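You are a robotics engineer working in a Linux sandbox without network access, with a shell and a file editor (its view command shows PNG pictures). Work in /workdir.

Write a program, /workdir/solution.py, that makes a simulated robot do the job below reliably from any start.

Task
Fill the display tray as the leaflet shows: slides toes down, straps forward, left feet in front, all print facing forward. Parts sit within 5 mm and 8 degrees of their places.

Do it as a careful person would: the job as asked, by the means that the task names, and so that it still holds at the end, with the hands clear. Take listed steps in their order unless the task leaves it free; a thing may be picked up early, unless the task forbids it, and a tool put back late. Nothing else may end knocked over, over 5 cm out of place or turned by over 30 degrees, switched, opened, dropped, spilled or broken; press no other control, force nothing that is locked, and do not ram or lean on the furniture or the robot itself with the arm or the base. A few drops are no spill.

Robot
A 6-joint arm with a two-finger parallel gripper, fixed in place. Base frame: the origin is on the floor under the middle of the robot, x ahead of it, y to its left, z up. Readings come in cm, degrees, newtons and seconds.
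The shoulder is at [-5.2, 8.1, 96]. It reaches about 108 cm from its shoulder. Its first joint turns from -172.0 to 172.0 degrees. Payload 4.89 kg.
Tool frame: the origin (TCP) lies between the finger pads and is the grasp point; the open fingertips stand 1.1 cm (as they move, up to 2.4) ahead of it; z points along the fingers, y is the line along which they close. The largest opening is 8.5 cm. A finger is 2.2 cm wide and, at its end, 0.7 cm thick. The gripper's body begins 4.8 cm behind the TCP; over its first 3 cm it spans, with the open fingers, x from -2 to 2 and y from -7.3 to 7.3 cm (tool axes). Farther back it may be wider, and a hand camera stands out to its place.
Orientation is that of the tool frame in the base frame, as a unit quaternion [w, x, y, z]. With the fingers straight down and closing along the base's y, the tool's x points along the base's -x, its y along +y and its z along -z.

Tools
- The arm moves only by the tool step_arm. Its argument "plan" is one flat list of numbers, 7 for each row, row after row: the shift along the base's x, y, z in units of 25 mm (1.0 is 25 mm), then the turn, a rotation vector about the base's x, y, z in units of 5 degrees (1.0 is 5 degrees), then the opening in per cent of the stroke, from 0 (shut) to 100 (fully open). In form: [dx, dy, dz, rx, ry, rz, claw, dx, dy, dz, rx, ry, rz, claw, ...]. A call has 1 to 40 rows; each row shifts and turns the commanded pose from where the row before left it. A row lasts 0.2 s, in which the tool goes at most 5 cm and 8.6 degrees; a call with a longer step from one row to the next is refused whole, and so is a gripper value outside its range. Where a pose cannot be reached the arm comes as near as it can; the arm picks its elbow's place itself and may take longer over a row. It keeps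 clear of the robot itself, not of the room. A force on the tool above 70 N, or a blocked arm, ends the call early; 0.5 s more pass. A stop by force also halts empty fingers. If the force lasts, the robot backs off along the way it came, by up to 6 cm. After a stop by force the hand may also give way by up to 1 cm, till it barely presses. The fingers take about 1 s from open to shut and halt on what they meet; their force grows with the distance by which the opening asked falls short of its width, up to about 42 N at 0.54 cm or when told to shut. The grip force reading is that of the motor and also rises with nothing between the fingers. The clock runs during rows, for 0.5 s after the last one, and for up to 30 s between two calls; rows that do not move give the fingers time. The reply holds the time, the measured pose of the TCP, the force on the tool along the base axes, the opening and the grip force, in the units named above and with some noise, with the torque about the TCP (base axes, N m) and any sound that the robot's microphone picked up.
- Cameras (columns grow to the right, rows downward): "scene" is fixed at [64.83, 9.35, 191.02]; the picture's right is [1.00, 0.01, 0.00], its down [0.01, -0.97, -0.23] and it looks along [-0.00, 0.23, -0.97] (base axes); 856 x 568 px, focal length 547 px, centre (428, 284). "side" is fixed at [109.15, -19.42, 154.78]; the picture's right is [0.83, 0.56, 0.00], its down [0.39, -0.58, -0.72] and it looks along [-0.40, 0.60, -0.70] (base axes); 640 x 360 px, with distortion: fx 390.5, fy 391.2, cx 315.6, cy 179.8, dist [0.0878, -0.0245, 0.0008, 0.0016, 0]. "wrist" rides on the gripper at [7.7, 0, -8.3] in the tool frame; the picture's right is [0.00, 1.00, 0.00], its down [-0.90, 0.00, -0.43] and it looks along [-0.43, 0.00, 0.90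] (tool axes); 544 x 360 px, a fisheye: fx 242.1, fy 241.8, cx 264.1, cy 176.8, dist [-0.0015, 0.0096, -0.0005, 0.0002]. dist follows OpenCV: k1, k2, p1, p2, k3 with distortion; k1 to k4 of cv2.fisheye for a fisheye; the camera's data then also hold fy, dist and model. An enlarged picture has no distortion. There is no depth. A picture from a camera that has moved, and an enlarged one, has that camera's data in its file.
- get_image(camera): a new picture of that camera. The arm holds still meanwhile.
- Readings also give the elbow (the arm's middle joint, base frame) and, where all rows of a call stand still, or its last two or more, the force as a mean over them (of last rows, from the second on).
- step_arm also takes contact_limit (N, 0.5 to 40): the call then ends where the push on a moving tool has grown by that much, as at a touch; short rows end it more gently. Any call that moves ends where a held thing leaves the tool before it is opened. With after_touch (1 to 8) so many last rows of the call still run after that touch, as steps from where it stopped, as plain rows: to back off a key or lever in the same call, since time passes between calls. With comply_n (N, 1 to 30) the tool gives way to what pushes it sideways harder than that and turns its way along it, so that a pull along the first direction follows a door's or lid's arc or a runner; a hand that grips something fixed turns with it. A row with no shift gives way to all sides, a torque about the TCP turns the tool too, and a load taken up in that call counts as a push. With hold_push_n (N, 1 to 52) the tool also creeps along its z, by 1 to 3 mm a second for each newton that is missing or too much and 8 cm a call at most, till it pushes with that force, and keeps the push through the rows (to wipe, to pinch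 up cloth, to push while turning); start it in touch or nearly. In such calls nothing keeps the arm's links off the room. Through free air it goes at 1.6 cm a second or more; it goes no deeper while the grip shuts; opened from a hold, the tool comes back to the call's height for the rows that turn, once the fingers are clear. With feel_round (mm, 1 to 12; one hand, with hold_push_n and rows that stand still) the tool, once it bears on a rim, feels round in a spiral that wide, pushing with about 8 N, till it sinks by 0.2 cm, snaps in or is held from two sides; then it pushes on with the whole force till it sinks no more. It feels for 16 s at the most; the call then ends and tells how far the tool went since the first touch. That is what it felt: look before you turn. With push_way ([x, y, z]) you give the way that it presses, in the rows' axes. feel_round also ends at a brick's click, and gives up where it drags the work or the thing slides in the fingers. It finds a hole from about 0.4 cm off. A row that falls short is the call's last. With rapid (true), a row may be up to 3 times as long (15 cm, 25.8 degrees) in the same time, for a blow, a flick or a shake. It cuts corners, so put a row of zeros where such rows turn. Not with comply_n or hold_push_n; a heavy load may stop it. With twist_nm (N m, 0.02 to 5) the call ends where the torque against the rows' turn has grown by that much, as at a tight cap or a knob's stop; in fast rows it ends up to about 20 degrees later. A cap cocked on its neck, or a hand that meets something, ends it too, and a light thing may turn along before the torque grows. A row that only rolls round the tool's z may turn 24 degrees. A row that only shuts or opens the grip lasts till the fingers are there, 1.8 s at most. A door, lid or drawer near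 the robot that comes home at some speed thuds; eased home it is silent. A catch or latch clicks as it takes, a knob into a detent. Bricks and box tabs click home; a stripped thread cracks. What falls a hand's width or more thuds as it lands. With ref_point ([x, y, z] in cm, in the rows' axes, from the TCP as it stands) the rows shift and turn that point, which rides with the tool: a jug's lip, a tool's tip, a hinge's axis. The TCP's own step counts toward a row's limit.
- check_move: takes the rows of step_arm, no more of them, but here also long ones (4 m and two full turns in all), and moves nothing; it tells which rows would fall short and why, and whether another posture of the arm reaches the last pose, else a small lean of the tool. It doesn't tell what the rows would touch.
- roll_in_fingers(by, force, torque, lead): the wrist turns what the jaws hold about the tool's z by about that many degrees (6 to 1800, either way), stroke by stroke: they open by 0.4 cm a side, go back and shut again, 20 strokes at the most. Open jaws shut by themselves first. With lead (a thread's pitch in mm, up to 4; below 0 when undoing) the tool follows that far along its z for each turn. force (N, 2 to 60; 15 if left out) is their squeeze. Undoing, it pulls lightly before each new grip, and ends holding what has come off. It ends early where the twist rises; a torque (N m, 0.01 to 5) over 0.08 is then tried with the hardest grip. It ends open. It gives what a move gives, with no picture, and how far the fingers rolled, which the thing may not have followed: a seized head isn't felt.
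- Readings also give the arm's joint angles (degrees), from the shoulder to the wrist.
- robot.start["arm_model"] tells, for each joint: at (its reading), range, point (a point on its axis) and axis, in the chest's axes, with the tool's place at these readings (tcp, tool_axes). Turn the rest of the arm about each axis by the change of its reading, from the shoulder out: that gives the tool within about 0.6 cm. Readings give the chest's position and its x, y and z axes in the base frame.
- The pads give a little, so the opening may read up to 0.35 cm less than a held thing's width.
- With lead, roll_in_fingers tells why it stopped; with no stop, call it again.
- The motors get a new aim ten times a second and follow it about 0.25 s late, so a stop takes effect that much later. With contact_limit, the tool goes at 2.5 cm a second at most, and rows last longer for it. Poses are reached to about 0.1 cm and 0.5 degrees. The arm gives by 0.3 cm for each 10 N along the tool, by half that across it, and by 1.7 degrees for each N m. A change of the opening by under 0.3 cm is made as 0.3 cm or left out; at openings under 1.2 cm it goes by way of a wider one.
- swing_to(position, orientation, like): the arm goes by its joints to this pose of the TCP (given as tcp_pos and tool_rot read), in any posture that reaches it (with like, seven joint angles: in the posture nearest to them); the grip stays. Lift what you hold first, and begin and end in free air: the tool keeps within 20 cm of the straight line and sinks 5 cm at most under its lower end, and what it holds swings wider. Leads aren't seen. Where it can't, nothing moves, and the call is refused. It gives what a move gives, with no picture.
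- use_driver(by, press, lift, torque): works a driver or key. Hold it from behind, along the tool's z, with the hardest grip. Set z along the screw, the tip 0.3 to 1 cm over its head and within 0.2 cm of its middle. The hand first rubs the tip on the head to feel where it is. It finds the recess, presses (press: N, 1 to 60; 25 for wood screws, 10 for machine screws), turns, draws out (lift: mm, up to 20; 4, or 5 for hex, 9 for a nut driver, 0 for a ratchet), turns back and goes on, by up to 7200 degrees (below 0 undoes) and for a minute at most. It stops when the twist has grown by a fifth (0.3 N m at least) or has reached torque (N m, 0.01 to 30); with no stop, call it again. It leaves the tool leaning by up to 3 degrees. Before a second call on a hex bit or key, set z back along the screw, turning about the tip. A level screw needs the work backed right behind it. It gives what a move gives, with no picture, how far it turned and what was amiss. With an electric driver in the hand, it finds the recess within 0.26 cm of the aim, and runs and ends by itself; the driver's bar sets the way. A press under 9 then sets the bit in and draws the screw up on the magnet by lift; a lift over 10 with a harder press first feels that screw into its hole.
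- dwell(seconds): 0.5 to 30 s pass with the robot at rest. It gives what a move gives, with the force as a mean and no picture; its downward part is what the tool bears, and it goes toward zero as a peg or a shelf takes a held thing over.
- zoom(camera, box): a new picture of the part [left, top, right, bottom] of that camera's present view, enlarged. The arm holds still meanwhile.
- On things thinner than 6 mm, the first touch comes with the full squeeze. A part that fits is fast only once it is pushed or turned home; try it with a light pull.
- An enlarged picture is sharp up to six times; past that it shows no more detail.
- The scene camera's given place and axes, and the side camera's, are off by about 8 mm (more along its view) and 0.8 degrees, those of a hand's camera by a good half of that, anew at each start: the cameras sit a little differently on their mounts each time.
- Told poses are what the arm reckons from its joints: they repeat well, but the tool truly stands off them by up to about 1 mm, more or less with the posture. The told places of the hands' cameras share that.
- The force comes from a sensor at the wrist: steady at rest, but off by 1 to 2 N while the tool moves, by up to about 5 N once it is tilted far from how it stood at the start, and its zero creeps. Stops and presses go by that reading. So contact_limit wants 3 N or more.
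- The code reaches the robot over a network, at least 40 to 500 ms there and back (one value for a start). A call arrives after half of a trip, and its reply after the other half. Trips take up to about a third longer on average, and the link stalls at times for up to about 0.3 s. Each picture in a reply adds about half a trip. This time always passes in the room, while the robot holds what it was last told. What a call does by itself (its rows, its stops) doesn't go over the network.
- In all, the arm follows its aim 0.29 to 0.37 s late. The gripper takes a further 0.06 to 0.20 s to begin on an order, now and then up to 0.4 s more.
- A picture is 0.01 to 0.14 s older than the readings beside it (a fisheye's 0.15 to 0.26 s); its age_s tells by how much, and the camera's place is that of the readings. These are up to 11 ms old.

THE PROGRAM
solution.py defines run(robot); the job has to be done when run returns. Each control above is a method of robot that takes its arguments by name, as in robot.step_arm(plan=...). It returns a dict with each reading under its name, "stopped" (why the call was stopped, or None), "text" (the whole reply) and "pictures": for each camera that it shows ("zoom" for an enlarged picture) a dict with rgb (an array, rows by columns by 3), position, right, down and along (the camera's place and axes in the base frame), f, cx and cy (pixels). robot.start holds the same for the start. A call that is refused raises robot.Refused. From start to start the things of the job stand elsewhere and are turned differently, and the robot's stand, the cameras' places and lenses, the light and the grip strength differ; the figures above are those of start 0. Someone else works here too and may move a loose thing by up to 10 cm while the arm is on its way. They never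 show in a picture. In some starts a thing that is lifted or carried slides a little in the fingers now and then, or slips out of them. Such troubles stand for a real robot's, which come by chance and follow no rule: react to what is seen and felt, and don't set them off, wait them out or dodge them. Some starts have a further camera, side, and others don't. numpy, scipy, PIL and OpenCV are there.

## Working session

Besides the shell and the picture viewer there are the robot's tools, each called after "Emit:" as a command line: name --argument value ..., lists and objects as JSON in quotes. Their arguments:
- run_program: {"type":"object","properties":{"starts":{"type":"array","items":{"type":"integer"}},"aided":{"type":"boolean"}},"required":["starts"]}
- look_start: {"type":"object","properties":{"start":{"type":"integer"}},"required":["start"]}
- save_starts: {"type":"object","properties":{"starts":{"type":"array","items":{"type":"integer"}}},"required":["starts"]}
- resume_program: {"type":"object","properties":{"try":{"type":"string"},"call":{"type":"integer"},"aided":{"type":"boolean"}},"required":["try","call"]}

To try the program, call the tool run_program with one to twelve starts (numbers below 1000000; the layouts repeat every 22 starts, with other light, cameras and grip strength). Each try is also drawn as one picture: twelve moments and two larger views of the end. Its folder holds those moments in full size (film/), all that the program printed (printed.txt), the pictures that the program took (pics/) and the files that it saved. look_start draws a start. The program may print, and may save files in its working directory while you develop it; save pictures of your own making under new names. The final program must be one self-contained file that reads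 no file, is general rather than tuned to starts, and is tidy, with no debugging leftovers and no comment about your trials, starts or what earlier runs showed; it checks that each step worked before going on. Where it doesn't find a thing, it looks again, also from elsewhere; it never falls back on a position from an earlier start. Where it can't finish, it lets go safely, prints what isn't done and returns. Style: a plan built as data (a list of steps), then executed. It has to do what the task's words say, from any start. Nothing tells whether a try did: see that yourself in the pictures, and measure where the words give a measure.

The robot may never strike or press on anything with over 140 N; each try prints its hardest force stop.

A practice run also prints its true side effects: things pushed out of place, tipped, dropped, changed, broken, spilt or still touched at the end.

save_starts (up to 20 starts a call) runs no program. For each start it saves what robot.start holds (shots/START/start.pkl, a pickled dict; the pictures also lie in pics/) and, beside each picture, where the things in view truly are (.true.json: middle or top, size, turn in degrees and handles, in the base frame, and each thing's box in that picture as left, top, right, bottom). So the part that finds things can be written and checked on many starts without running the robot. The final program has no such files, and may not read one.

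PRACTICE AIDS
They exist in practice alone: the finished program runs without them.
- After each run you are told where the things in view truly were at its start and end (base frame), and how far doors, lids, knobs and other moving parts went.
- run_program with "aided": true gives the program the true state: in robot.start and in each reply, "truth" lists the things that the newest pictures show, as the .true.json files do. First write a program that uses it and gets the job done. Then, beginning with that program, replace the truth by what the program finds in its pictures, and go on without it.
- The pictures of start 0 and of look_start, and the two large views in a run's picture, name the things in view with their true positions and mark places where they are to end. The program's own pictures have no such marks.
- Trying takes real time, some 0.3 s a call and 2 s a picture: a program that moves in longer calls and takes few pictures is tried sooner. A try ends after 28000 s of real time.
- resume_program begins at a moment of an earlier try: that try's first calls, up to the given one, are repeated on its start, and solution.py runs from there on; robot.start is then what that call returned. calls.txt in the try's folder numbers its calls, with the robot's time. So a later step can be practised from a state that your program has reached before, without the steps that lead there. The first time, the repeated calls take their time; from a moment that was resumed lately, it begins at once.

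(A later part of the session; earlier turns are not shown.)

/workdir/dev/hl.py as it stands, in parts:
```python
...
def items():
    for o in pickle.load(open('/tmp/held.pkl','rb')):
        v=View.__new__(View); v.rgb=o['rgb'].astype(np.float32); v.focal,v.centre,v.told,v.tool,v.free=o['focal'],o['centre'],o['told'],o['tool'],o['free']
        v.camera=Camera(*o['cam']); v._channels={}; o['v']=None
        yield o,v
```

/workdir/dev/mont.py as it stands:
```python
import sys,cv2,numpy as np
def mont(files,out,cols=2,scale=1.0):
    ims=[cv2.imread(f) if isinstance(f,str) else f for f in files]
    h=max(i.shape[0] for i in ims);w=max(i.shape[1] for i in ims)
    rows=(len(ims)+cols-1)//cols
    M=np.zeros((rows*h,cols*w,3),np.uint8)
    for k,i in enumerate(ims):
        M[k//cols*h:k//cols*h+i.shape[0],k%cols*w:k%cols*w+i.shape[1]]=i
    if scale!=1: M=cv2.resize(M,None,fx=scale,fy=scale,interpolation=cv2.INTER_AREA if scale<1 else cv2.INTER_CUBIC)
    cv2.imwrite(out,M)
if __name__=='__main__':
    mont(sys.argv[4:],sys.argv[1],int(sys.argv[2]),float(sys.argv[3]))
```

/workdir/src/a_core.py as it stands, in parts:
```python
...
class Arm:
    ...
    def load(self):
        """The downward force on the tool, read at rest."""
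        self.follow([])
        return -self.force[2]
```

```bash
cd /workdir && python3 - <<'E'
import pickle,numpy as np
D=pickle.load(open('runs/069_start204/dev.pkl','rb'))
last=None
for k,v in enumerate(D['views']):
    T=v['truth'] or []
    tr=[t for t in T if 'tray' in t['name']]
    S=[t for t in T if 'short' in t['name'] and np.hypot(t['centre'][0]-59.2,t['centre'][1]-60.7)<3.5]
    if S and tr:
        cur=(S[0]['yaw']-tr[0]['yaw'],S[0]['tilt'],tuple(S[0]['centre']))
        if cur!=last: print(k,v['n'],v['who'],cur, {a:b for a,b in S[0].items() if a not in('centre','yaw','tilt','name')})
        last=cur
print(len(D['views']))
E
grep -n "STEP" runs/069_start204/log.txt
```

```text
46 147 align<square (91.0, 0, (57.9, 60.4, 90.6)) {'size': [10.8, 0.3, 9.5], 'foot_top_z': [85.8, 95.3]}
47 151 align<feed (90.0, 0, (57.8, 60.4, 90.6)) {'size': [10.8, 0.3, 9.5], 'foot_top_z': [85.9, 95.4]}
48 161 look<look (90.0, 0, (57.9, 60.4, 79.1)) {'size': [10.8, 0.3, 9.5], 'foot_top_z': [74.4, 83.9]}
54 182 look<look (90.0, 0, (57.9, 60.5, 79.1)) {'size': [10.8, 0.3, 9.5], 'foot_top_z': [74.4, 83.9]}
60 203 look<look (90.0, 0, (58.0, 60.6, 79.1)) {'size': [10.8, 0.3, 9.5], 'foot_top_z': [74.4, 83.9]}
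66 224 look<look (90.0, 0, (58.1, 60.6, 79.1)) {'size': [10.8, 0.3, 9.5], 'foot_top_z': [74.4, 83.9]}
75 257 look<look (90.0, 0, (58.1, 60.7, 79.1)) {'size': [10.8, 0.3, 9.5], 'foot_top_z': [74.4, 83.9]}
81 275 look<look (90.0, 0, (58.2, 60.8, 79.1)) {'size': [10.8, 0.3, 9.5], 'foot_top_z': [74.4, 83.9]}
95 318 look<look (90.0, 0, (58.4, 60.9, 79.1)) {'size': [10.8, 0.3, 9.5], 'foot_top_z': [74.4, 83.9]}
100 334 look<look_down (89.0, 0, (58.9, 60.3, 79.1)) {'size': [10.8, 0.3, 9.5], 'foot_top_z': [74.4, 83.9]}
104 351 look<look (84.0, 1, (58.8, 60.4, 79.1)) {'size': [10.8, 0.3, 9.5], 'foot_top_z': [74.4, 83.9]}
120 408 look<look (85.0, 1, (58.9, 60.5, 79.1)) {'size': [10.8, 0.3, 9.5], 'foot_top_z': [74.4, 83.9]}
126 430 look<look (84.0, 1, (58.9, 60.5, 79.1)) {'size': [10.8, 0.3, 9.5], 'foot_top_z': [74.4, 83.9]}
132 452 look<look (85.0, 1, (59.0, 60.6, 79.1)) {'size': [10.8, 0.3, 9.5], 'foot_top_z': [74.4, 83.9]}
138 474 look<look (85.0, 1, (59.1, 60.6, 79.1)) {'size': [10.8, 0.3, 9.5], 'foot_top_z': [74.4, 83.9]}
144 499 look<look (84.0, 1, (59.2, 60.7, 79.1)) {'size': [10.8, 0.3, 9.5], 'foot_top_z': [74.4, 83.9]}
156
51:[37 83s] STEP long divider
91:[79 181s] STEP left short divider
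114:[107 248s] STEP middle short divider
138:[135 318s] STEP right short divider
161:[163 386s] STEP green right slide
187:[184 442s] STEP orange right slide
210:[205 500s] STEP purple right slide
234:[226 559s] STEP pink right slide
274:[259 650s] STEP pink left slide
301:[277 703s] STEP orange left slide
374:[320 808s] STEP purple left slide
432:[353 912s] STEP green left slide
469:[386 1006s] STEP pink clip
496:[408 1055s] STEP green clip
521:[430 1102s] STEP orange clip
554:[452 1148s] STEP purple clip
577:[474 1194s] STEP header
605:[501 1250s] STEP star
```

```bash
cd /workdir && sed -n 374,432p runs/069_start204/log.txt | cut -c1-230; python3 - <<'E'
import pickle,numpy as np
D=pickle.load(open('/workdir/runs/069_start204/dev.pkl','rb'))
for k in (100,101,102,103,104,105):
    v=D['views'][k]
    print(k,v['n'],v['who'],[(t['name'][:14],t['centre'],t['yaw'],t['tilt']) for t in v['truth'] if 'short' in t['name'] or 'tray' in t['name'] or 'purple' in t['name'] or 'long' in t['name']])
E
```

```text
[320 808s] STEP purple left slide
[322 814s]   scan examine<find purple [(0.98, [66.2, 38.4], 135)]
[322 814s]   fit examine<find [97] [-0.02 -0.28  0.    0.    0.    2.15] 0.81
[322 814s]   fit examine<find [97] [-0.24  0.17  0.    0.    0.   -0.55] 0.2
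[322 814s]   fit examine<find [97] [-0.   -0.    0.    0.    0.    0.01] 0.81
[322 814s]   choose_hold take<advance carry 12 room 1.1 to [-28.79 -10.17 -45.  ]
[324 828s]   fit take<advance [98] [ 0.06 -0.13  0.    0.    0.    0.23] 0.71
[325 833s]   lower take<advance left -0.11 off [ 0.12 -0.03  0.05  0.01  0.17  0.29] F [-1.82  0.15  0.1 ] w 7.42
[326 835s]   grip seize<take 0.0 -> 3.31
[328 837s]    held purple left- centre err [ 0.02 -0.31 -0.13] tilt err 0
[328 837s]   fit fitted<sight [99] [-0.02 -0.31  0.    0.62  0.03  0.47] 0.47
[328 837s]   fit fitted<sight [99] [-0.02  0.03  0.01  0.02 -0.01  0.12] 0.1
[328 837s]   fit fitted<sight [99] [ 0.04  0.09  0.04  0.74  0.02 -0.19] 0.11
[328 837s]   fit fitted<sight [99] [-0.02 -0.05 -0.04 -1.37 -0.01  0.17] 0.09
[328 837s]   fit fitted<sight [99] [ 0.   -0.29 -0.04  1.04  0.07  0.59] 0.5
[328 837s]   fit fitted<sight [99] [ 0.04  0.05 -0.09 -4.61  0.04 -0.33] 0.43
[328 837s]   fit fitted<sight [99] [ 0.03  0.01 -0.04 -1.38  0.01 -0.23] 0.1
[328 837s]   fit fitted<sight [99] [ 0.01 -0.03 -0.07  2.52  0.02  0.11] 0.2
[330 849s]   lower lay<set_down left 0.17 off [-0.13 -0.04 -0.11 -0.14  0.04  0.03] F [1.14 1.58 3.93] w 3.31
[331 851s]   grip open_and_leave<lay 7.4 -> 7.42
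[334 861s]    truth display tray [ 54.9  65.8  79.6 -51.    0. ] from [ 54.4  66.4  79.6 -51.    0. ]
[334 861s]    truth long divider [ 54.6  65.7  79.1 -51.    0. ] from [ 54.1  66.3  79.1 -51.    0. ]
[334 861s]    truth pink left-foot [ 46.2  72.   81.8 129.   91. ] from [ 45.5  72.5  81.8 128.   93. ]
[334 861s]    truth pink right-foo [ 50.6  75.5  81.9 129.   90. ] from [ 50.   76.   81.9 128.   90. ]
[334 861s]    truth green right-fo [ 54.7  70.4  81.9 129.   90. ] from [ 54.   70.9  81.9 128.   90. ]
[334 861s]    truth orange left-fo [ 54.5  61.4  81.8 129.   92. ] from [ 54.   62.   81.8 129.   93. ]
[334 861s]    truth orange right-f [ 59.   64.9  81.9 129.   90. ] from [ 58.3  65.4  81.8 128.   91. ]
[334 861s]    truth purple right-f [ 63.4  59.4  81.9 129.   90. ] from [ 63.   60.   81.9 129.   90. ]
[334 861s]   scan examine<find purple [(0.9, [28.4, 82.5], 85)]
[334 861s]   fit examine<find [100] [0.06 0.22 0.   0.   0.   2.71] 0.22
[334 861s]   fit examine<find [100] [-0.11 -0.44  0.    0.    0.   -1.15] 0.66
[334 861s]   fit examine<find [100] [-0.02 -0.03  0.    0.    0.   -0.4 ] 0.7
[334 861s]   choose_hold take<advance heel 0
[336 868s]   fit take<advance [101] [0.01 0.08 0.   0.   0.   0.98] 0.81
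[337 872s]   lower take<advance left -0.04 off [-0.02  0.01  0.04  0.01 -0.24 -0.1 ] F [-1.04 -0.88 -1.56] w 6.01
[338 874s]   grip seize<take 0.0 -> 2.52
[340 876s]    held purple left- centre err [ 0.05  0.27 -0.1 ] tilt err 1
[340 876s]   fit fitted<sight [102] [-0.04  0.18 -0.02 -0.85 -0.05  0.14] 0.96
[342 885s]    held purple left- centre err [ 0.07  0.18 -0.05] tilt err -1
[342 885s]   fit fitted<sight [103] [ 0.    0.02 -0.    0.34  0.06  0.03] 0.63
[342 885s]   fit fitted<sight [103] [-0.02 -0.1   0.21 -3.14 -0.01  0.61] 0.41
[342 885s]   fit fitted<sight [103] [-0.04  0.03  0.16 -1.75 -0.    0.89] 0.52
[342 885s]   fit fitted<sight [103] [-0.05  0.2   0.06  1.87 -0.02  0.76] 0.52
[342 885s]   fit fitted<sight [103] [-0.    0.04 -0.11  1.45  0.08 -0.02] 0.67
[342 885s]   fit fitted<sight [103] [-0.16 -0.16  0.01  3.09 -0.01  1.48] 0.38
[342 885s]   fit fitted<sight [103] [-0.13  0.13 -0.06  1.03 -0.11  0.08] 0.32
[342 885s]   fit fitted<sight [103] [ 0.1  -0.   -0.03  0.56 -0.03  0.71] 0.33
[342 885s]   fit track<align [103] [0. 0. 0. 0. 0. 0.] 0.0
[342 885s]   fit track<align [103] [ 0.03 -0.03  0.    0.    0.   -0.31] 0.6
[342 885s]   fit track<align [103] [ 0.03 -0.03  0.    0.    0.   -0.31] 0.6
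[347 900s]    STOP row  touch [-1.5, -0.6, 0.5] w 2.52
[347 900s]   lower feed<put left 0.29 off [-0.16  0.03 -0.26 -0.32  0.13 -0.23] F [-1.68 -0.93  3.88] w 2.52
[348 902s]   grip let_go<put 5.8 -> 5.8
[353 912s]   fit track<views [104, 105] [ 0.71  0.06  0.    0.    0.   -0.19] 0.85
[353 912s]   fit track<views [104, 105] [ 0.06  0.04  0.    0.    0.   -0.01] 0.61
[353 912s]   fit track<views [104, 105] [ 0.06 -0.02  0.    0.    0.    0.18] 0.89
[353 912s]   fit measure<judge [104, 105] [-0.02 -0.26  0.04  0.34  2.47 -0.71] 0.58
[353 912s]   sits advance<_ipart purple left slide True err [-0.02 -0.26 -0.16  0.34  2.47 -0.71] true [ 9.96 -2.99  7.9 ] (180, 90)
[353 912s] STEP green left slide
100 334 look<look_down [('display tray', [54.9, 65.8, 79.6], -51.0, 0), ('long divider', [54.6, 65.7, 79.1], -51.0, 0), ('short divider', [50.4, 71.0, 79.1], 39.0, 0), ('short divider', [54.6, 65.7, 79.1], 39.0, 0), ('short divider', [58.9, 60.3, 79.1], 38.0, 0), ('purple left-fo', [28.0, 82.5, 76.4], -96.0, 0), ('purple right-f', [63.4, 59.4, 81.9], 129.0, 90)]
101 336 take<advance [('display tray', [54.9, 65.8, 79.6], -51.0, 0), ('long divider', [54.6, 65.7, 79.1], -51.0, 0), ('short divider', [50.4, 71.0, 79.1], 39.0, 0), ('short divider', [54.6, 65.7, 79.1], 39.0, 0), ('short divider', [58.9, 60.3, 79.1], 38.0, 0), ('purple left-fo', [28.0, 82.5, 76.4], -96.0, 0), ('purple right-f', [63.4, 59.4, 81.9], 129.0, 90)]
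102 340 sight<take [('display tray', [54.9, 65.8, 79.6], -51.0, 0), ('long divider', [54.6, 65.7, 79.1], -51.0, 0), ('short divider', [50.4, 71.0, 79.1], 39.0, 0), ('short divider', [54.6, 65.7, 79.1], 39.0, 0), ('short divider', [58.9, 60.3, 79.1], 38.0, 0), ('purple left-fo', [28.2, 82.5, 82.3], -97.0, 1), ('purple right-f', [63.4, 59.4, 81.9], 129.0, 90)]
103 342 sight<align [('display tray', [54.9, 65.8, 79.6], -51.0, 0), ('long divider', [54.6, 65.7, 79.1], -51.0, 0), ('short divider', [50.4, 71.0, 79.1], 39.0, 0), ('short divider', [54.6, 65.7, 79.1], 39.0, 0), ('short divider', [58.9, 60.3, 79.1], 38.0, 0), ('purple left-fo', [58.1, 56.4, 97.8], 129.0, 89), ('purple right-f', [63.4, 59.4, 81.9], 129.0, 90)]
104 351 look<look [('display tray', [54.9, 65.8, 79.6], -51.0, 0), ('long divider', [54.6, 65.7, 79.1], -51.0, 0), ('short divider', [50.4, 71.0, 79.1], 39.0, 0), ('short divider', [54.6, 65.7, 79.1], 39.0, 0), ('short divider', [58.8, 60.4, 79.1], 33.0, 1), ('purple left-fo', [58.8, 56.2, 81.9], 129.0, 90), ('purple right-f', [63.4, 59.4, 81.9], 129.0, 90)]
105 353 look<look [('display tray', [54.9, 65.8, 79.6], -51.0, 0), ('long divider', [54.6, 65.7, 79.1], -51.0, 0), ('short divider', [50.4, 71.0, 79.1], 39.0, 0), ('short divider', [54.6, 65.7, 79.1], 39.0, 0), ('short divider', [58.8, 60.4, 79.1], 33.0, 1), ('purple left-fo', [58.8, 56.2, 81.9], 129.0, 90), ('purple right-f', [63.4, 59.4, 81.9], 129.0, 90)]
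```

```bash
cd /workdir && sed -n 316,336p runs/069_start204/calls.txt | cut -c1-200; sed -n 301,374p runs/069_start204/log.txt | grep -v "fit fitted" | cut -c1-200; cat dev/jb.py; cat dev/rv.py
```

```text
316 799.9 s step_arm
317 802.9 s step_arm
318 803.2 s zoom
319 808.3 s step_arm
320 808.5 s zoom
321 814.0 s step_arm
322 814.3 s zoom
323 828.1 s step_arm
324 828.4 s zoom
325 832.6 s step_arm
326 835.3 s step_arm
327 837.2 s step_arm
328 837.5 s zoom
329 846.3 s step_arm
330 849.4 s step_arm
331 851.4 s step_arm
332 853.5 s step_arm
333 861.0 s step_arm
334 861.3 s zoom
335 867.7 s step_arm
336 868.0 s zoom
[277 703s] STEP orange left slide
[279 709s]   scan examine<find orange [(0.65, [20.6, 89.7], 120)]
[279 709s]   fit examine<find [83] [ 0.03 -0.65  0.    0.    0.   -1.31] 0.64
[279 709s]   fit examine<find [83] [ 0.29  0.07  0.    0.    0.   -2.38] 0.31
[279 709s]   fit examine<find [83] [ 0.   -0.01  0.    0.    0.    0.11] 0.69
[279 709s]   choose_hold take<advance carry 0 room 2.0 to [-38.33 -13.07   0.  ]
[281 714s]   fit take<advance [84] [ 0.01 -0.27  0.    0.    0.   -0.48] 0.65
[282 718s]   lower take<advance left 0.11 off [-0.02  0.03 -0.11 -0.25  0.05 -0.16] F [ 0.    0.6  -0.03] w 7.42
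[283 721s]   grip seize<take 0.0 -> 3.31
[285 723s]    held orange left- centre err [ 0.05  0.09 -0.12] tilt err 1
[287 733s]   lower lay<set_down left 0.13 off [-0.    0.04 -0.13  0.26 -0.15 -0.23] F [0.28 0.43 0.35] w 3.31
[288 735s]   grip open_and_leave<lay 7.4 -> 7.42
[291 742s]   scan examine<find orange [(0.66, [20.4, 88.7], 110)]
[291 742s]   fit examine<find [86] [0.13 0.28 0.   0.   0.   0.16] 0.23
[291 742s]   fit examine<find [86] [ 0.15 -0.56  0.    0.    0.    7.23] 0.28
[291 742s]   fit examine<find [86] [ 0.02 -0.27  0.    0.    0.   -0.65] 0.39
[291 742s]   fit examine<find [86] [-0.    0.25  0.    0.    0.    0.91] 0.49
[291 742s]   fit examine<find [86] [-0.12 -0.35  0.    0.    0.    4.88] 0.48
[291 742s]   fit examine<find [86] [0.   0.28 0.   0.   0.   1.23] 0.32
[291 742s]   fit examine<find [86] [-0.06  0.03  0.    0.    0.    7.16] 0.42
[291 742s]   fit examine<find [86] [0.23 0.08 0.   0.   0.   5.02] 0.51
[295 748s]   scan candidates<find orange [(0.63, [20.2, 87.8], 120), (0.52, [22.7, 89.9], 102), (0.51, [19.8, 90.8], 78)]
[297 751s]   scan examine<find orange [(0.68, [20.1, 88.7], 110)]
[297 751s]   fit examine<find [89] [ 0.09 -0.01  0.    0.    0.    0.34] 0.22
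[297 751s]   fit examine<find [89] [ 0.17 -0.28  0.    0.    0.    7.57] 0.28
[297 751s]   fit examine<find [89] [ 0.09 -0.12  0.    0.    0.    2.08] 0.47
[297 751s]   fit examine<find [89] [-0.25 -0.08  0.    0.    0.    1.63] 0.51
[297 751s]   fit examine<find [89] [-0.06 -0.31  0.    0.    0.    6.42] 0.5
[297 751s]   fit examine<find [89] [0.01 0.1  0.   0.   0.   2.71] 0.3
[297 751s]   fit examine<find [89] [-0.07 -0.29  0.    0.    0.    5.  ] 0.42
[297 751s]   fit examine<find [89] [0.1  0.35 0.   0.   0.   2.97] 0.46
[299 754s]   scan examine<find orange [(0.68, [20.2, 88.7], 110)]
[299 754s]   fit examine<find [90] [ 0.15  0.08  0.    0.    0.   -0.13] 0.22
[299 754s]   fit examine<find [90] [ 0.06 -0.33  0.    0.    0.    6.04] 0.24
[299 754s]   fit examine<find [90] [ 0.07 -0.05  0.    0.    0.   -0.78] 0.39
[299 754s]   fit examine<find [90] [-0.24 -0.23  0.    0.    0.    2.62] 0.45
[299 754s]   fit examine<find [90] [-0.06 -0.29  0.    0.    0.    5.55] 0.5
[299 754s]   fit examine<find [90] [-0.07  0.32  0.    0.    0.    2.17] 0.34
[299 754s]   fit examine<find [90] [-0.12  0.01  0.    0.    0.    4.67] 0.34
[299 754s]   fit examine<find [90] [0.19 0.29 0.   0.   0.   3.32] 0.44
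[301 756s]   scan examine<find orange [(0.71, [20.1, 88.7], 115)]
[301 756s]   fit examine<find [91] [-0.05 -0.01  0.    0.    0.   -3.29] 0.16
[301 756s]   fit examine<find [91] [ 0.16 -0.28  0.    0.    0.    2.87] 0.32
[301 756s]   fit examine<find [91] [ 0.09 -0.06  0.    0.    0.    1.56] 0.51
[301 756s]   fit examine<find [91] [-0.19 -0.01  0.    0.    0.   -1.87] 0.54
[301 756s]   fit examine<find [91] [-0.1  -0.24  0.    0.    0.    2.74] 0.44
[301 756s]   fit examine<find [91] [0.2  0.2  0.   0.   0.   0.69] 0.34
[301 756s]   fit examine<find [91] [0.01 0.37 0.   0.   0.   3.21] 0.45
[301 756s]   fit examine<find [91] [0.43 0.33 0.   0.   0.   2.3 ] 0.73
[301 756s]   fit examine<find [91] [-0.    0.    0.    0.    0.    0.02] 0.73
[301 756s]   choose_hold take<advance heel 0
[303 764s]   fit take<advance [92] [ 0.17 -0.03  0.    0.    0.    1.33] 0.61
[304 769s]   lower take<advance left 0.08 off [ 0.05 -0.06 -0.07 -0.06  0.15 -0.  ] F [-0.83 -0.27  0.06] w 6.01
[305 771s]   grip seize<take 0.0 -> 2.48
[307 773s]    held orange left- centre err [0.08 0.02 0.07] tilt err 0
[309 781s]    held orange left- centre err [0.   0.21 0.06] tilt err 2
[309 781s]   fit track<align [94] [-0.   -0.02  0.    0.    0.    0.08] 0.97
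[309 781s]   fit track<align [94] [ 0.01 -0.01  0.    0.    0.    0.06] 0.93
[309 781s]   fit track<align [94] [ 0.01  0.    0.    0.    0.   -0.01] 0.93
[314 796s]    STOP row  touch [-1.4, -0.7, -0.1] w 2.48
[314 796s]   lower feed<put left 0.29 off [-0.25  0.06 -0.16 -0.03 -0.08  0.34] F [-2.24 -1.8   2.7 ] w 2.48
[315 798s]   grip let_go<put 5.8 -> 5.8
[318 803s]    truth display tray [ 54.4  66.4  79.6 -51.    0. ] from [ 54.1  66.2  79.6 -51.    0. ]
[318 803s]    truth long divider [ 54.1  66.3  79.1 -51.    0. ] from [ 53.8  66.   79.1 -51.    0. ]
[318 803s]    truth purple right-f [ 63.   60.   81.9 129.   90. ] from [ 62.7  59.8  81.9 130.   90. ]
[320 808s]   fit track<views [95, 96] [-0.04  0.22  0.    0.    0.    0.45] 0.8
[320 808s]   fit track<views [95, 96] [-0.    0.22  0.    0.    0.    0.62] 0.95
[320 808s]   fit track<views [95, 96] [ 0.03 -0.    0.    0.    0.    0.17] 0.95
[320 808s]   fit measure<judge [95, 96] [ 0.28 -0.22  0.23 -1.99  0.07  0.41] 0.64
[320 808s]   sits advance<_ipart orange left slide True err [ 0.28 -0.22  0.03 -1.99  0.07  0.41] true [ 3.22 -3.12  7.8 ] (180, 93)
[320 808s] STEP purple left slide
exec(open('/workdir/dev/rv.py').read().split("if __name__")[0])
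class FakeRobot:
    start=dict(tool_rot=[0,0,1,0],tcp_pos=[19,41,108],width=8.5,wrist_force=[0,0,0],stopped=None)
def job_at(run,st,n=None):
    d=f'/workdir/runs/{run:03d}_start{st}'
    f=f'{d}/state_{n:04d}.pkl' if n else sorted(glob.glob(d+'/state_*'))[0]
    S=pickle.load(open(f,'rb')); j=Job(FakeRobot()); D,view=load(run,st)
    for t,(b,l),fl in zip(j.things,S['things'],S['flags']): t.base=None if b is None else j.arm if b==-1 else j.things[b]; t.local=l; t.__dict__.update(fl)
    j.overview=[view(k) for k in S['overview']]; j.D,j.view=D,view
    return j
# usage: rv.py RUN START cols scale crop k k k ...   (views, with the overlays of the last fit using them)
exec(open('/workdir/dev/lib.py').read())
import pickle
from mont import mont
def load(run,start):
    d=f'/workdir/runs/{int(run):03d}_start{start}'
    D=pickle.load(open(d+'/dev.pkl','rb')); fs=sorted(glob.glob(d+'/pics/*_zoom.png'),key=lambda f:int(f.split('/')[-1].split('_')[0]))
    fs=fs[len(fs)-len(D['views']):]
    cam=Camera(*D['cam'][:2]); sc=Camera(*D['cam'][2:])
    def view(k):
        m=D['views'][k]; pic=dict(m['pic'],rgb=cv2.imread(fs[k])[...,::-1])
        v=View(pic,sc) if m['tool'] is None else View(pic,cam,m['tool'],m['gap']); v.m=m; return v
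    return D,view
if __name__=='__main__':
    run,start,cols,sc,crop=sys.argv[1:6]; D,view=load(run,start); ims=[]
    for a in sys.argv[6:]:
        plain=a.endswith('p'); k=int(a.rstrip('p')); v=view(k); items=[]; last={}
        for f in D['fits']:
            if k in f['views']: last[f['who']]=f
        for f in ([] if plain else last.values()):
            items.append((lambda eye,f=f:f['marks'][f['views'].index(k)],v.tool@f['pose'] if f['held'] else f['pose']))
        im=show(v,items,float(sc),int(crop) if items else None); cv2.putText(im,f"{k} n{v.m['n']}",(5,20),0,0.6,(0,255,255),2); ims.append(im)
    mont(ims,'/workdir/v/a.png',int(cols))
```

```bash
cd /workdir && cat src/d_cell.py
```

```text
# ------------------------------------------------------------------------------ moving and looking

TABLE_BOX = (shift(z=TABLE), np.array([-200, -200, -9]), np.array([200, 200, 0]))


def dip(tool, *gaps):
    """How far the arm has to rise for the hand, at these openings, to stay clear of the table."""
    balls = np.vstack([np.r_[hand_balls(gap), np.c_[fingertips(gap), np.zeros(8)]] for gap in gaps])
    return max(0, 0.15 - clearance(tool, balls, [TABLE_BOX]))


class Thing:
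    """Boxes that the arm keeps off. A thing stands on the table, or rides on another or on the arm."""

    def __init__(self, cell, *bounds):
        self.cell, self.bounds = cell, np.array(bounds, float)
        self.base = self.local = None
        cell.things.append(self)

    @property
    def pose(self):
        return self.local if self.base is None else self.base.pose @ self.local

    def locate(self, pose, base=None):
        self.base, self.local = base, pose if base is None else inv(base.pose) @ pose

    def boxes(self, seen_from=np.eye(4)):
        return [(inv(seen_from) @ self.pose, *box) for box in self.bounds]

    def points(self, step):
        return np.vstack([grid(*(span(a, b, step) for a, b in zip(*box))) for box in self.bounds])

    def height_at(self, pose):
        """How high over the table its lowest point is at this pose."""
        return apply(pose, self.points(99))[:, 2].min() - TABLE


class Cell:
    """The arm, its cameras and what is known to stand round it."""

    def __init__(self, robot):
        self.robot, self.arm = robot, Arm(robot)
        self.wrist, self.overhead = Camera(), Camera()
        self.things = []

    @property
    def held(self):
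        return next((thing for thing in self.things if thing.base is self.arm), None)

    def obstacles(self, *but, seen_from=np.eye(4)):
        but = (self.held, *but)
        return [box for thing in self.things if thing.local is not None and thing not in but
                for box in thing.boxes(seen_from)]

    def balls(self, gap):
        """Balls that cover the hand and what it holds."""
        if not self.held:
            return hand_balls(gap)
        points = apply(self.held.local, self.held.points(3.0))
        return np.vstack([hand_balls(self.arm.width), np.c_[points, np.full(len(points), 0.3)]])

    def room(self, tool, gap, *but):
        """How far the empty hand and the arm are, at this pose, from all but the given things."""
        return clearance(tool, hand_balls(gap), self.obstacles(*but)) if reachable(tool) else -99

    def travel(self, goal, gap=STROKE):
        """Go to a pose over whatever stands in between, carrying things low. An empty hand opens to gap on the way."""
        arm = self.arm
        arm.gap = arm.gap if self.held else gap
        floor = 0 if norm(at(goal) - at(arm.pose)) < 12 else 4.5 if self.held else 13.5
        balls = self.balls(max(gap, min(arm.width, STROKE)))
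        boxes = self.obstacles() + [(shift(z=TABLE + floor), *TABLE_BOX[1:])]

        def raised(pose, lift):
            return drawn_in(shift(z=lift) @ pose) if lift else pose

        def least_lift(pose):
            return next((lift for lift in span(0, 40, 1) if clearance(raised(pose, lift), balls, boxes) > 2.4), 20)

        stations = [arm.pose] + sweep_round(arm.pose, goal)
        lifts = maximum_filter1d([least_lift(pose) for pose in stations], 7)
        up, down = ([raised(stations[k], lift) for lift in span(0, lifts[k], 3.5)[:-1]] for k in (0, -1))
        self.go((up + [raised(*pair) for pair in zip(stations, lifts)] + down[::-1])[1:])

    def go(self, poses):
        if not self.arm.follow(poses):
            raise Trouble(f"the arm did not get through ({self.arm.stopped})")

    def rise(self, height, step=2.0):
        self.go([drawn_in(pose, 0.4) for pose in straight(self.arm.pose, shift(z=height) @ self.arm.pose, step)])

    def lower(self, *goals, limit=5.0, step=0.5):
        """Go down through the poses, or till the hand meets something. Returns the height that is left."""
        legs = zip((self.arm.pose, *goals), goals)
        self.arm.follow([pose for leg in legs for pose in straight(*leg, step)], touch=limit)
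        return at(self.arm.pose)[2] - at(goals[-1])[2]

    def snap(self, target, radius):
        """A picture from the hand of a point's surroundings."""
        local = apply(inv(self.arm.pose @ shift(*CAMERA) @ turn(Y, -CAMERA_TILT) @ turn(Z, 90)), target)
        lens = self.robot.start["pictures"]["wrist"]
        size = np.array(lens["rgb"].shape[1::-1])
        half = np.clip(lens["f"] * np.arctan(radius / norm(local)), 45, size[1] / 2 - 1)
        spot = (lens["cx"], lens["cy"]) + lens["f"] * np.arctan2(norm(local[:2]), local[2]) * unit(local[:2])
        spot = np.clip(spot, half, size - half)
        reply = self.robot.zoom(camera="wrist", box=[float(v) for v in (*(spot - half), *(spot + half))])
        return View(reply["pictures"]["zoom"], self.wrist, self.arm.pose, self.arm.width)

    def look(self, target, azimuth, pitch, distance, radius, roll=0.0):
        """Point the hand's camera at a target along an azimuth, pitch away from straight down."""
        place = target + distance * apply(turn(Z, azimuth) @ turn(Y, -pitch), Z)
        for _ in range(60):
            ahead, back = unit(target - place), -heading(azimuth + roll)
            back = unit(back - ahead * (back @ ahead))
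            tool = frame(place, np.c_[back, np.cross(ahead, back), ahead]) @ turn(Y, 13) @ shift(*-CAMERA)
            if solve_arm(tool)[1] < 1:
                place = place - outward(place)
            elif solve_arm(tool)[0][1] < JOINT_RANGE[1, 0]:
                place = place + 2 * outward(place)
            elif not reachable(tool):
                azimuth += 10 if solve_arm(tool)[0][5] > 0 else -10
                place = place + outward(place)
            elif clearance(tool, self.balls(STROKE), self.obstacles()) < 3:
                place = place + 1.5 * Z
            else:
                self.travel(tool)
                return self.snap(target, radius)
        raise Trouble("there is no place to look from")

    def look_down(self, target, distance, radius):
        return self.look(target, bearing(outward(target)), 8, distance, radius)

    def look_about(self, target, azimuths, pitch, distance, radius):
        """Views of a point from above and from several sides."""
        return [self.look(target, bearing(outward(target)) + azimuth, pitch if azimuth else 5, distance, radius)
                for azimuth in azimuths]

    def look_overhead(self):
        rows, columns = self.robot.start["pictures"]["scene"]["rgb"].shape[:2]
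        return View(self.robot.zoom(camera="scene", box=[0, 0, columns, rows])["pictures"]["zoom"], self.overhead)
```

```bash
cd /workdir && cat src/a_core.py | sed -n 1,330p
```

```text
"""Fill the display tray as the leaflet shows.

The job is the list PLAN at the end of this file. Each step finds its part with the cameras, takes
it, puts it in its place and looks whether it sits there.
Lengths are in cm, angles in degrees, and poses are 4 x 4 matrices in the base frame.
"""
from contextlib import suppress
from dataclasses import dataclass, field, replace
from functools import cache, cached_property
from itertools import product

import cv2
import numpy as np
from numpy.linalg import inv, norm
from scipy.ndimage import map_coordinates, maximum_filter1d
from scipy.spatial.transform import Rotation


class Trouble(Exception):
    """Something did not go as planned."""


class EmptyHand(Trouble):
    """The fingers were told to shut, and hold nothing."""


# ---------------------------------------------------------------------------------------- poses

X, Y, Z = np.eye(3)


def unit(v):
    return v / np.maximum(norm(v, axis=-1, keepdims=True), 1e-9)


def frame(origin, axes):
    pose = np.eye(4)
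    pose[:3, :3], pose[:3, 3] = axes, origin
    return pose


def shift(x=0.0, y=0.0, z=0.0):
    return frame((x, y, z), np.eye(3))


def turn(axis, angle):
    return frame((0, 0, 0), cv2.Rodrigues(np.radians(angle) * np.asarray(axis, float))[0])


def nudge(six):
    """The pose given by a shift and a rotation vector."""
    return shift(*six[:3]) @ turn(six[3:6], 1)


def rotation_vector(pose):
    return Rotation.from_matrix(pose[:3, :3]).as_rotvec(degrees=True)


def apply(pose, points):
    return np.asarray(points, float) @ pose[:3, :3].T + pose[:3, 3]


def about(point, pose):
    """The same change of pose, made about a point."""
    return shift(*point) @ pose @ inv(shift(*point))


def at(pose):
    return pose[:3, 3]


def bearing(v):
    return np.degrees(np.arctan2(v[1], v[0]))


def heading(angle):
    return turn(Z, angle)[:3, 0]


def corners(low, high):
    return np.array(list(product(*zip(low, high))), float)


def span(low, high, step):
    return np.linspace(low, high, int(np.ceil((high - low) / step - 1e-6)) + 1)


def grid(*ranges):
    return np.stack(np.meshgrid(*ranges, indexing="ij"), -1).reshape(-1, len(ranges)).astype(float)


# ------------------------------------------------------------------------------------------ arm

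SHOULDER = np.array([6.0, 0.0, 96.0])            # where the first two axes cross
UPPER_ARM, FOREARM, SIDE_STEP, WRIST, HAND = 42.5, 39.2, 13.4, 10.0, 24.21
JOINT_RANGE = np.array([(-168, 168), (-9, 110), (0, 161), (-63, 270), (20, 160), (-173, 173)])
LINK_RADII = (7.3, 7.3, 5.5, 5.5, 5.5, 5.0)      # round the points along the arm, from the elbow on
STROKE = 8.51
DOWN = turn(Y, 180)                              # fingers down, closing along y, camera toward -x
CAMERA = np.array([7.7, 0.0, -8.26])             # in the tool frame
CAMERA_TILT = 25.5


def solve_arm(tool):
    """Joint angles for a tool pose, the reach to spare, and the points along the arm."""
    along = tool[:3, 2]
    wrist = at(tool) - HAND * along - SHOULDER
    q1 = bearing(wrist) - np.degrees(np.arcsin(min(1, SIDE_STEP / norm(wrist[:2]))))
    out, side = heading(q1), heading(q1 + 90)
    link = unit(np.cross(along, side))
    knuckle = wrist - WRIST * link
    ahead, up = knuckle @ out, knuckle[2]
    stretch = np.hypot(ahead, up)
    q3 = np.arccos(np.clip((stretch**2 - UPPER_ARM**2 - FOREARM**2) / (2 * UPPER_ARM * FOREARM), -1, 1))
    q2 = np.arctan2(ahead, up) - np.arctan2(FOREARM * np.sin(q3), UPPER_ARM + FOREARM * np.cos(q3))
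    q4 = q2 + q3 - np.arctan2(-link[2], link @ out)
    q5 = np.arccos(along @ side)
    q6 = np.arctan2(np.cross(tool[:3, 0], link) @ along, -link @ tool[:3, 0])
    elbow = UPPER_ARM * (np.sin(q2) * out + np.cos(q2) * Z)
    chain = [elbow, knuckle - (SIDE_STEP - 0.7) * side, knuckle + side, knuckle, wrist, wrist + 10 * along]
    return np.r_[q1, np.degrees([q2, q3, q4, q5, q6])], UPPER_ARM + FOREARM - stretch, SHOULDER + chain


def tool_axes(q):
    return (turn(Z, q[0]) @ turn(Y, q[1] + q[2] - q[3]) @ turn(X, 90 - q[4]) @ DOWN @ turn(Z, q[5]))[:3, :3]


def reachable(tool, spare=0.5):
    q, left, _ = solve_arm(tool)
    return left >= spare and bool(np.all((q >= JOINT_RANGE[:, 0]) & (q <= JOINT_RANGE[:, 1])))


def outward(point):
    return unit((point - SHOULDER) * (1, 1, 0))


def drawn_in(tool, spare=1.0):
    """The pose, moved toward the robot as far as the reach asks, or away from it as far as the elbow asks."""
    for _ in range(12):
        q, left, _ = solve_arm(tool)
        if left >= spare and q[1] >= JOINT_RANGE[1, 0]:
            break
        tool = shift(*outward(at(tool)) * (left - spare - 0.05 if left < spare else 2)) @ tool
    return tool


def fingertip(gap):
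    """How far the fingertips stand ahead of the TCP at this opening."""
    return np.sqrt(5.75**2 - (gap / 2 - 0.57) ** 2) - 3.3


def fingertips(gap):
    return corners((-1.1, -gap / 2 - 0.7, fingertip(gap)), (1.1, gap / 2 + 0.7, fingertip(gap)))


def hand_balls(gap):
    """Balls (x, y, z, radius) in the tool frame that cover the gripper and its camera."""
    tip, pad = fingertip(gap), gap / 2
    finger = [(x, pad + 0.35, tip - 0.35, 0.35) for x in (-0.8, 0, 0.8)]
    finger += [(x, pad + 0.6, tip - back, 0.65) for x in (-0.5, 0.5) for back in (1.5, 2.8)]
    finger += [(0, pad + 1.2, tip - 4.2, 1.3), (0, pad + 1.8, tip - 5.6, 1.5)]
    finger += [(x, y, -6.6, 1.6) for x in (-0.5, 0.5) for y in (1.2, 3.3, 4.7 + gap / 9)]
    body = [(0, 0, -9.5, 4.0), (0, 0, -13, 4.2), (4.5, 0, -11.5, 2.2), (8.3, 0, -9.7, 2.7)]
    return np.vstack([finger, np.array(finger) * (1, -1, 1, 1), body])


def distance_to(points, boxes):
    """Each point's distance from the nearest of the boxes (pose, low, high); below 0 inside one."""
    poses, low, high = (np.array(column) for column in zip(*boxes))
    local = (points - poses[:, None, :3, 3]) @ poses[:, :3, :3]
    excess = np.maximum(low[:, None] - local, local - high[:, None])
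    return np.min(norm(np.maximum(excess, 0), axis=2) + np.minimum(excess.max(2), 0), axis=0)


def clearance(tool, balls, boxes):
    """The least distance to the boxes from the arm and from balls that ride on the tool."""
    chain = solve_arm(tool)[2]
    links = np.linspace(chain[:-1], chain[1:], 6).reshape(-1, 3)
    radii = np.r_[balls[:, 3], np.linspace(LINK_RADII[:-1], LINK_RADII[1:], 6).ravel()]
    return np.min(distance_to(np.vstack([apply(tool, balls[:, :3]), links]), boxes) - radii)


def straight(start, goal, step=4.0, angle=6.0):
    """Poses along the straight line, the goal included."""
    rotation = rotation_vector(goal @ inv(start))
    count = int(max(1, np.ceil(norm(at(goal) - at(start)) / step), np.ceil(norm(rotation) / angle)))
    return [frame(at(start) + t * (at(goal) - at(start)), (turn(rotation, t) @ start)[:3, :3])
            for t in np.arange(1, count + 1) / count]


def sweep_round(start, goal):
    """Poses along an arc round the robot, on which the wrist's joints turn evenly."""
    def polar(tool):
        offset = at(tool) - SHOULDER
        return np.r_[bearing(offset), norm(offset[:2]), offset[2], solve_arm(tool)[0]]

    a, b = polar(start), polar(goal)
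    change = abs(b - a)
    turning = change[3] + abs((b - a)[4:7] @ (1, 1, -1)) + change[7] + change[8]
    count = int(max(1, change[0] / 3, norm(change[1:3]) / 3.5, turning / 8) + 1)
    stations = np.linspace(a, b, count + 1)[1:-1]
    return [drawn_in(frame(SHOULDER + s[1] * heading(s[0]) + s[2] * Z, tool_axes(s[3:]))) for s in stations] + [goal]


class Arm:
    """Moves the tool and keeps the newest readings."""

    def __init__(self, robot):
        self.robot = robot
        self._read(robot.start)
        self.gap = min(self.width, STROKE)

    def _read(self, reply):
        w, x, y, z = reply["tool_rot"]
        self.pose = frame(reply["tcp_pos"], Rotation.from_quat([x, y, z, w]).as_matrix())
        self.width = reply["width"]
        self.force = np.array(reply.get("mean force", reply["wrist_force"]), float)
        self.stopped = reply["stopped"]

    def follow(self, poses, touch=None):
        """Go through the poses and come to rest. Returns False if a touch or a stop ended the move early."""
        rows, last = [], self.pose
        for pose in poses:
            for part in straight(last, pose, 4.8, 8.4):
                rows.append((np.r_[(at(part) - at(last)) / 2.5, rotation_vector(part @ inv(last)) / 5], part))
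                last = part
        rows += [(np.zeros(6), last)] * 2
        options = {"contact_limit": float(touch)} if touch else {}
        for first in range(0, len(rows), 40):
            batch = rows[first:first + 40]
            plan = [float(value) for row, _ in batch for value in (*row, 100 * self.gap / STROKE)]
            self._read(self.robot.step_arm(plan=plan, **options))
            if self.gap == 0 and self.width < 0.15:
                raise EmptyHand("it is not in the fingers")
            if self.stopped or norm(at(self.pose) - at(batch[-1][1])) > 0.7:
                return False
        return True

    def settle(self, goal):
        """Go to a pose close by, and take out the error that the readings show."""
        for _ in range(4):
            if norm(at(self.pose) - at(goal)) < 0.04 and norm(rotation_vector(goal @ inv(self.pose))) < 0.25:
                break
            self.follow(straight(self.pose, goal, 1.5))

    def grip(self, gap):
        self.gap = float(np.clip(gap, 0, STROKE))
        self.follow([])
        return self.width

    def load(self):
        """The downward force on the tool, read at rest."""
        self.follow([])
        return -self.force[2]
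```

```bash
cd /workdir && python3 dev/rv.py 69 204 3 1.2 0 96 98p 99p 100p 103 104; ls runs/069_start204/film; ls runs/069_start204/pics | head -5; ls runs/069_start204/state* | tr '\n' ' '
```

```text
00_0s.png
01_37s.png
02_89s.png
03_152s.png
04_222s.png
05_307s.png
06_430s.png
07_610s.png
08_798s.png
09_994s.png
10_1164s.png
11_1321s.png
000_scene.json
000_scene.png
000_side.json
000_side.png
000_wrist.json
runs/069_start204/state_0037.pkl runs/069_start204/state_0047.pkl runs/069_start204/state_0066.pkl runs/069_start204/state_0079.pkl runs/069_start204/state_0089.pkl runs/069_start204/state_0103.pkl runs/069_start204/state_0107.pkl runs/069_start204/state_0117.pkl runs/069_start204/state_0131.pkl runs/069_start204/state_0135.pkl runs/069_start204/state_0145.pkl runs/069_start204/state_0159.pkl runs/069_start204/state_0163.pkl runs/069_start204/state_0171.pkl runs/069_start204/state_0180.pkl runs/069_start204/state_0184.pkl runs/069_start204/state_0192.pkl runs/069_start204/state_0201.pkl runs/069_start204/state_0205.pkl runs/069_start204/state_0213.pkl runs/069_start204/state_0222.pkl runs/069_start204/state_0226.pkl runs/069_start204/state_0234.pkl runs/069_start204/state_0238.pkl runs/069_start204/state_0246.pkl runs/069_start204/state_0255.pkl runs/069_start204/state_0259.pkl runs/069_start204/state_0267.pkl runs/069_start204/state_0273.pkl runs/069_start204/state_0277.pkl runs/069_start204/state_0285.pkl runs/069_start204/state_0289.pkl runs/069_start204/state_0307.pkl runs/069_start204/state_0316.pkl runs/069_start204/state_0320.pkl runs/069_start204/state_0328.pkl runs/069_start204/state_0332.pkl runs/069_start204/state_0340.pkl runs/069_start204/state_0349.pkl runs/069_start204/state_0353.pkl runs/069_start204/state_0361.pkl runs/069_start204/state_0365.pkl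 runs/069_start204/state_0373.pkl runs/069_start204/state_0382.pkl runs/069_start204/state_0386.pkl runs/069_start204/state_0396.pkl runs/069_start204/state_0406.pkl runs/069_start204/state_0408.pkl runs/069_start204/state_0418.pkl runs/069_start204/state_0428.pkl runs/069_start204/state_0430.pkl runs/069_start204/state_0440.pkl runs/069_start204/state_0450.pkl runs/069_start204/state_0452.pkl runs/069_start204/state_0462.pkl runs/069_start204/state_0472.pkl runs/069_start204/state_0474.pkl runs/069_start204/state_0484.pkl runs/069_start204/state_0497.pkl runs/069_start204/state_0501.pkl runs/069_start204/state_0511.pkl runs/069_start204/state_0521.pkl 
```

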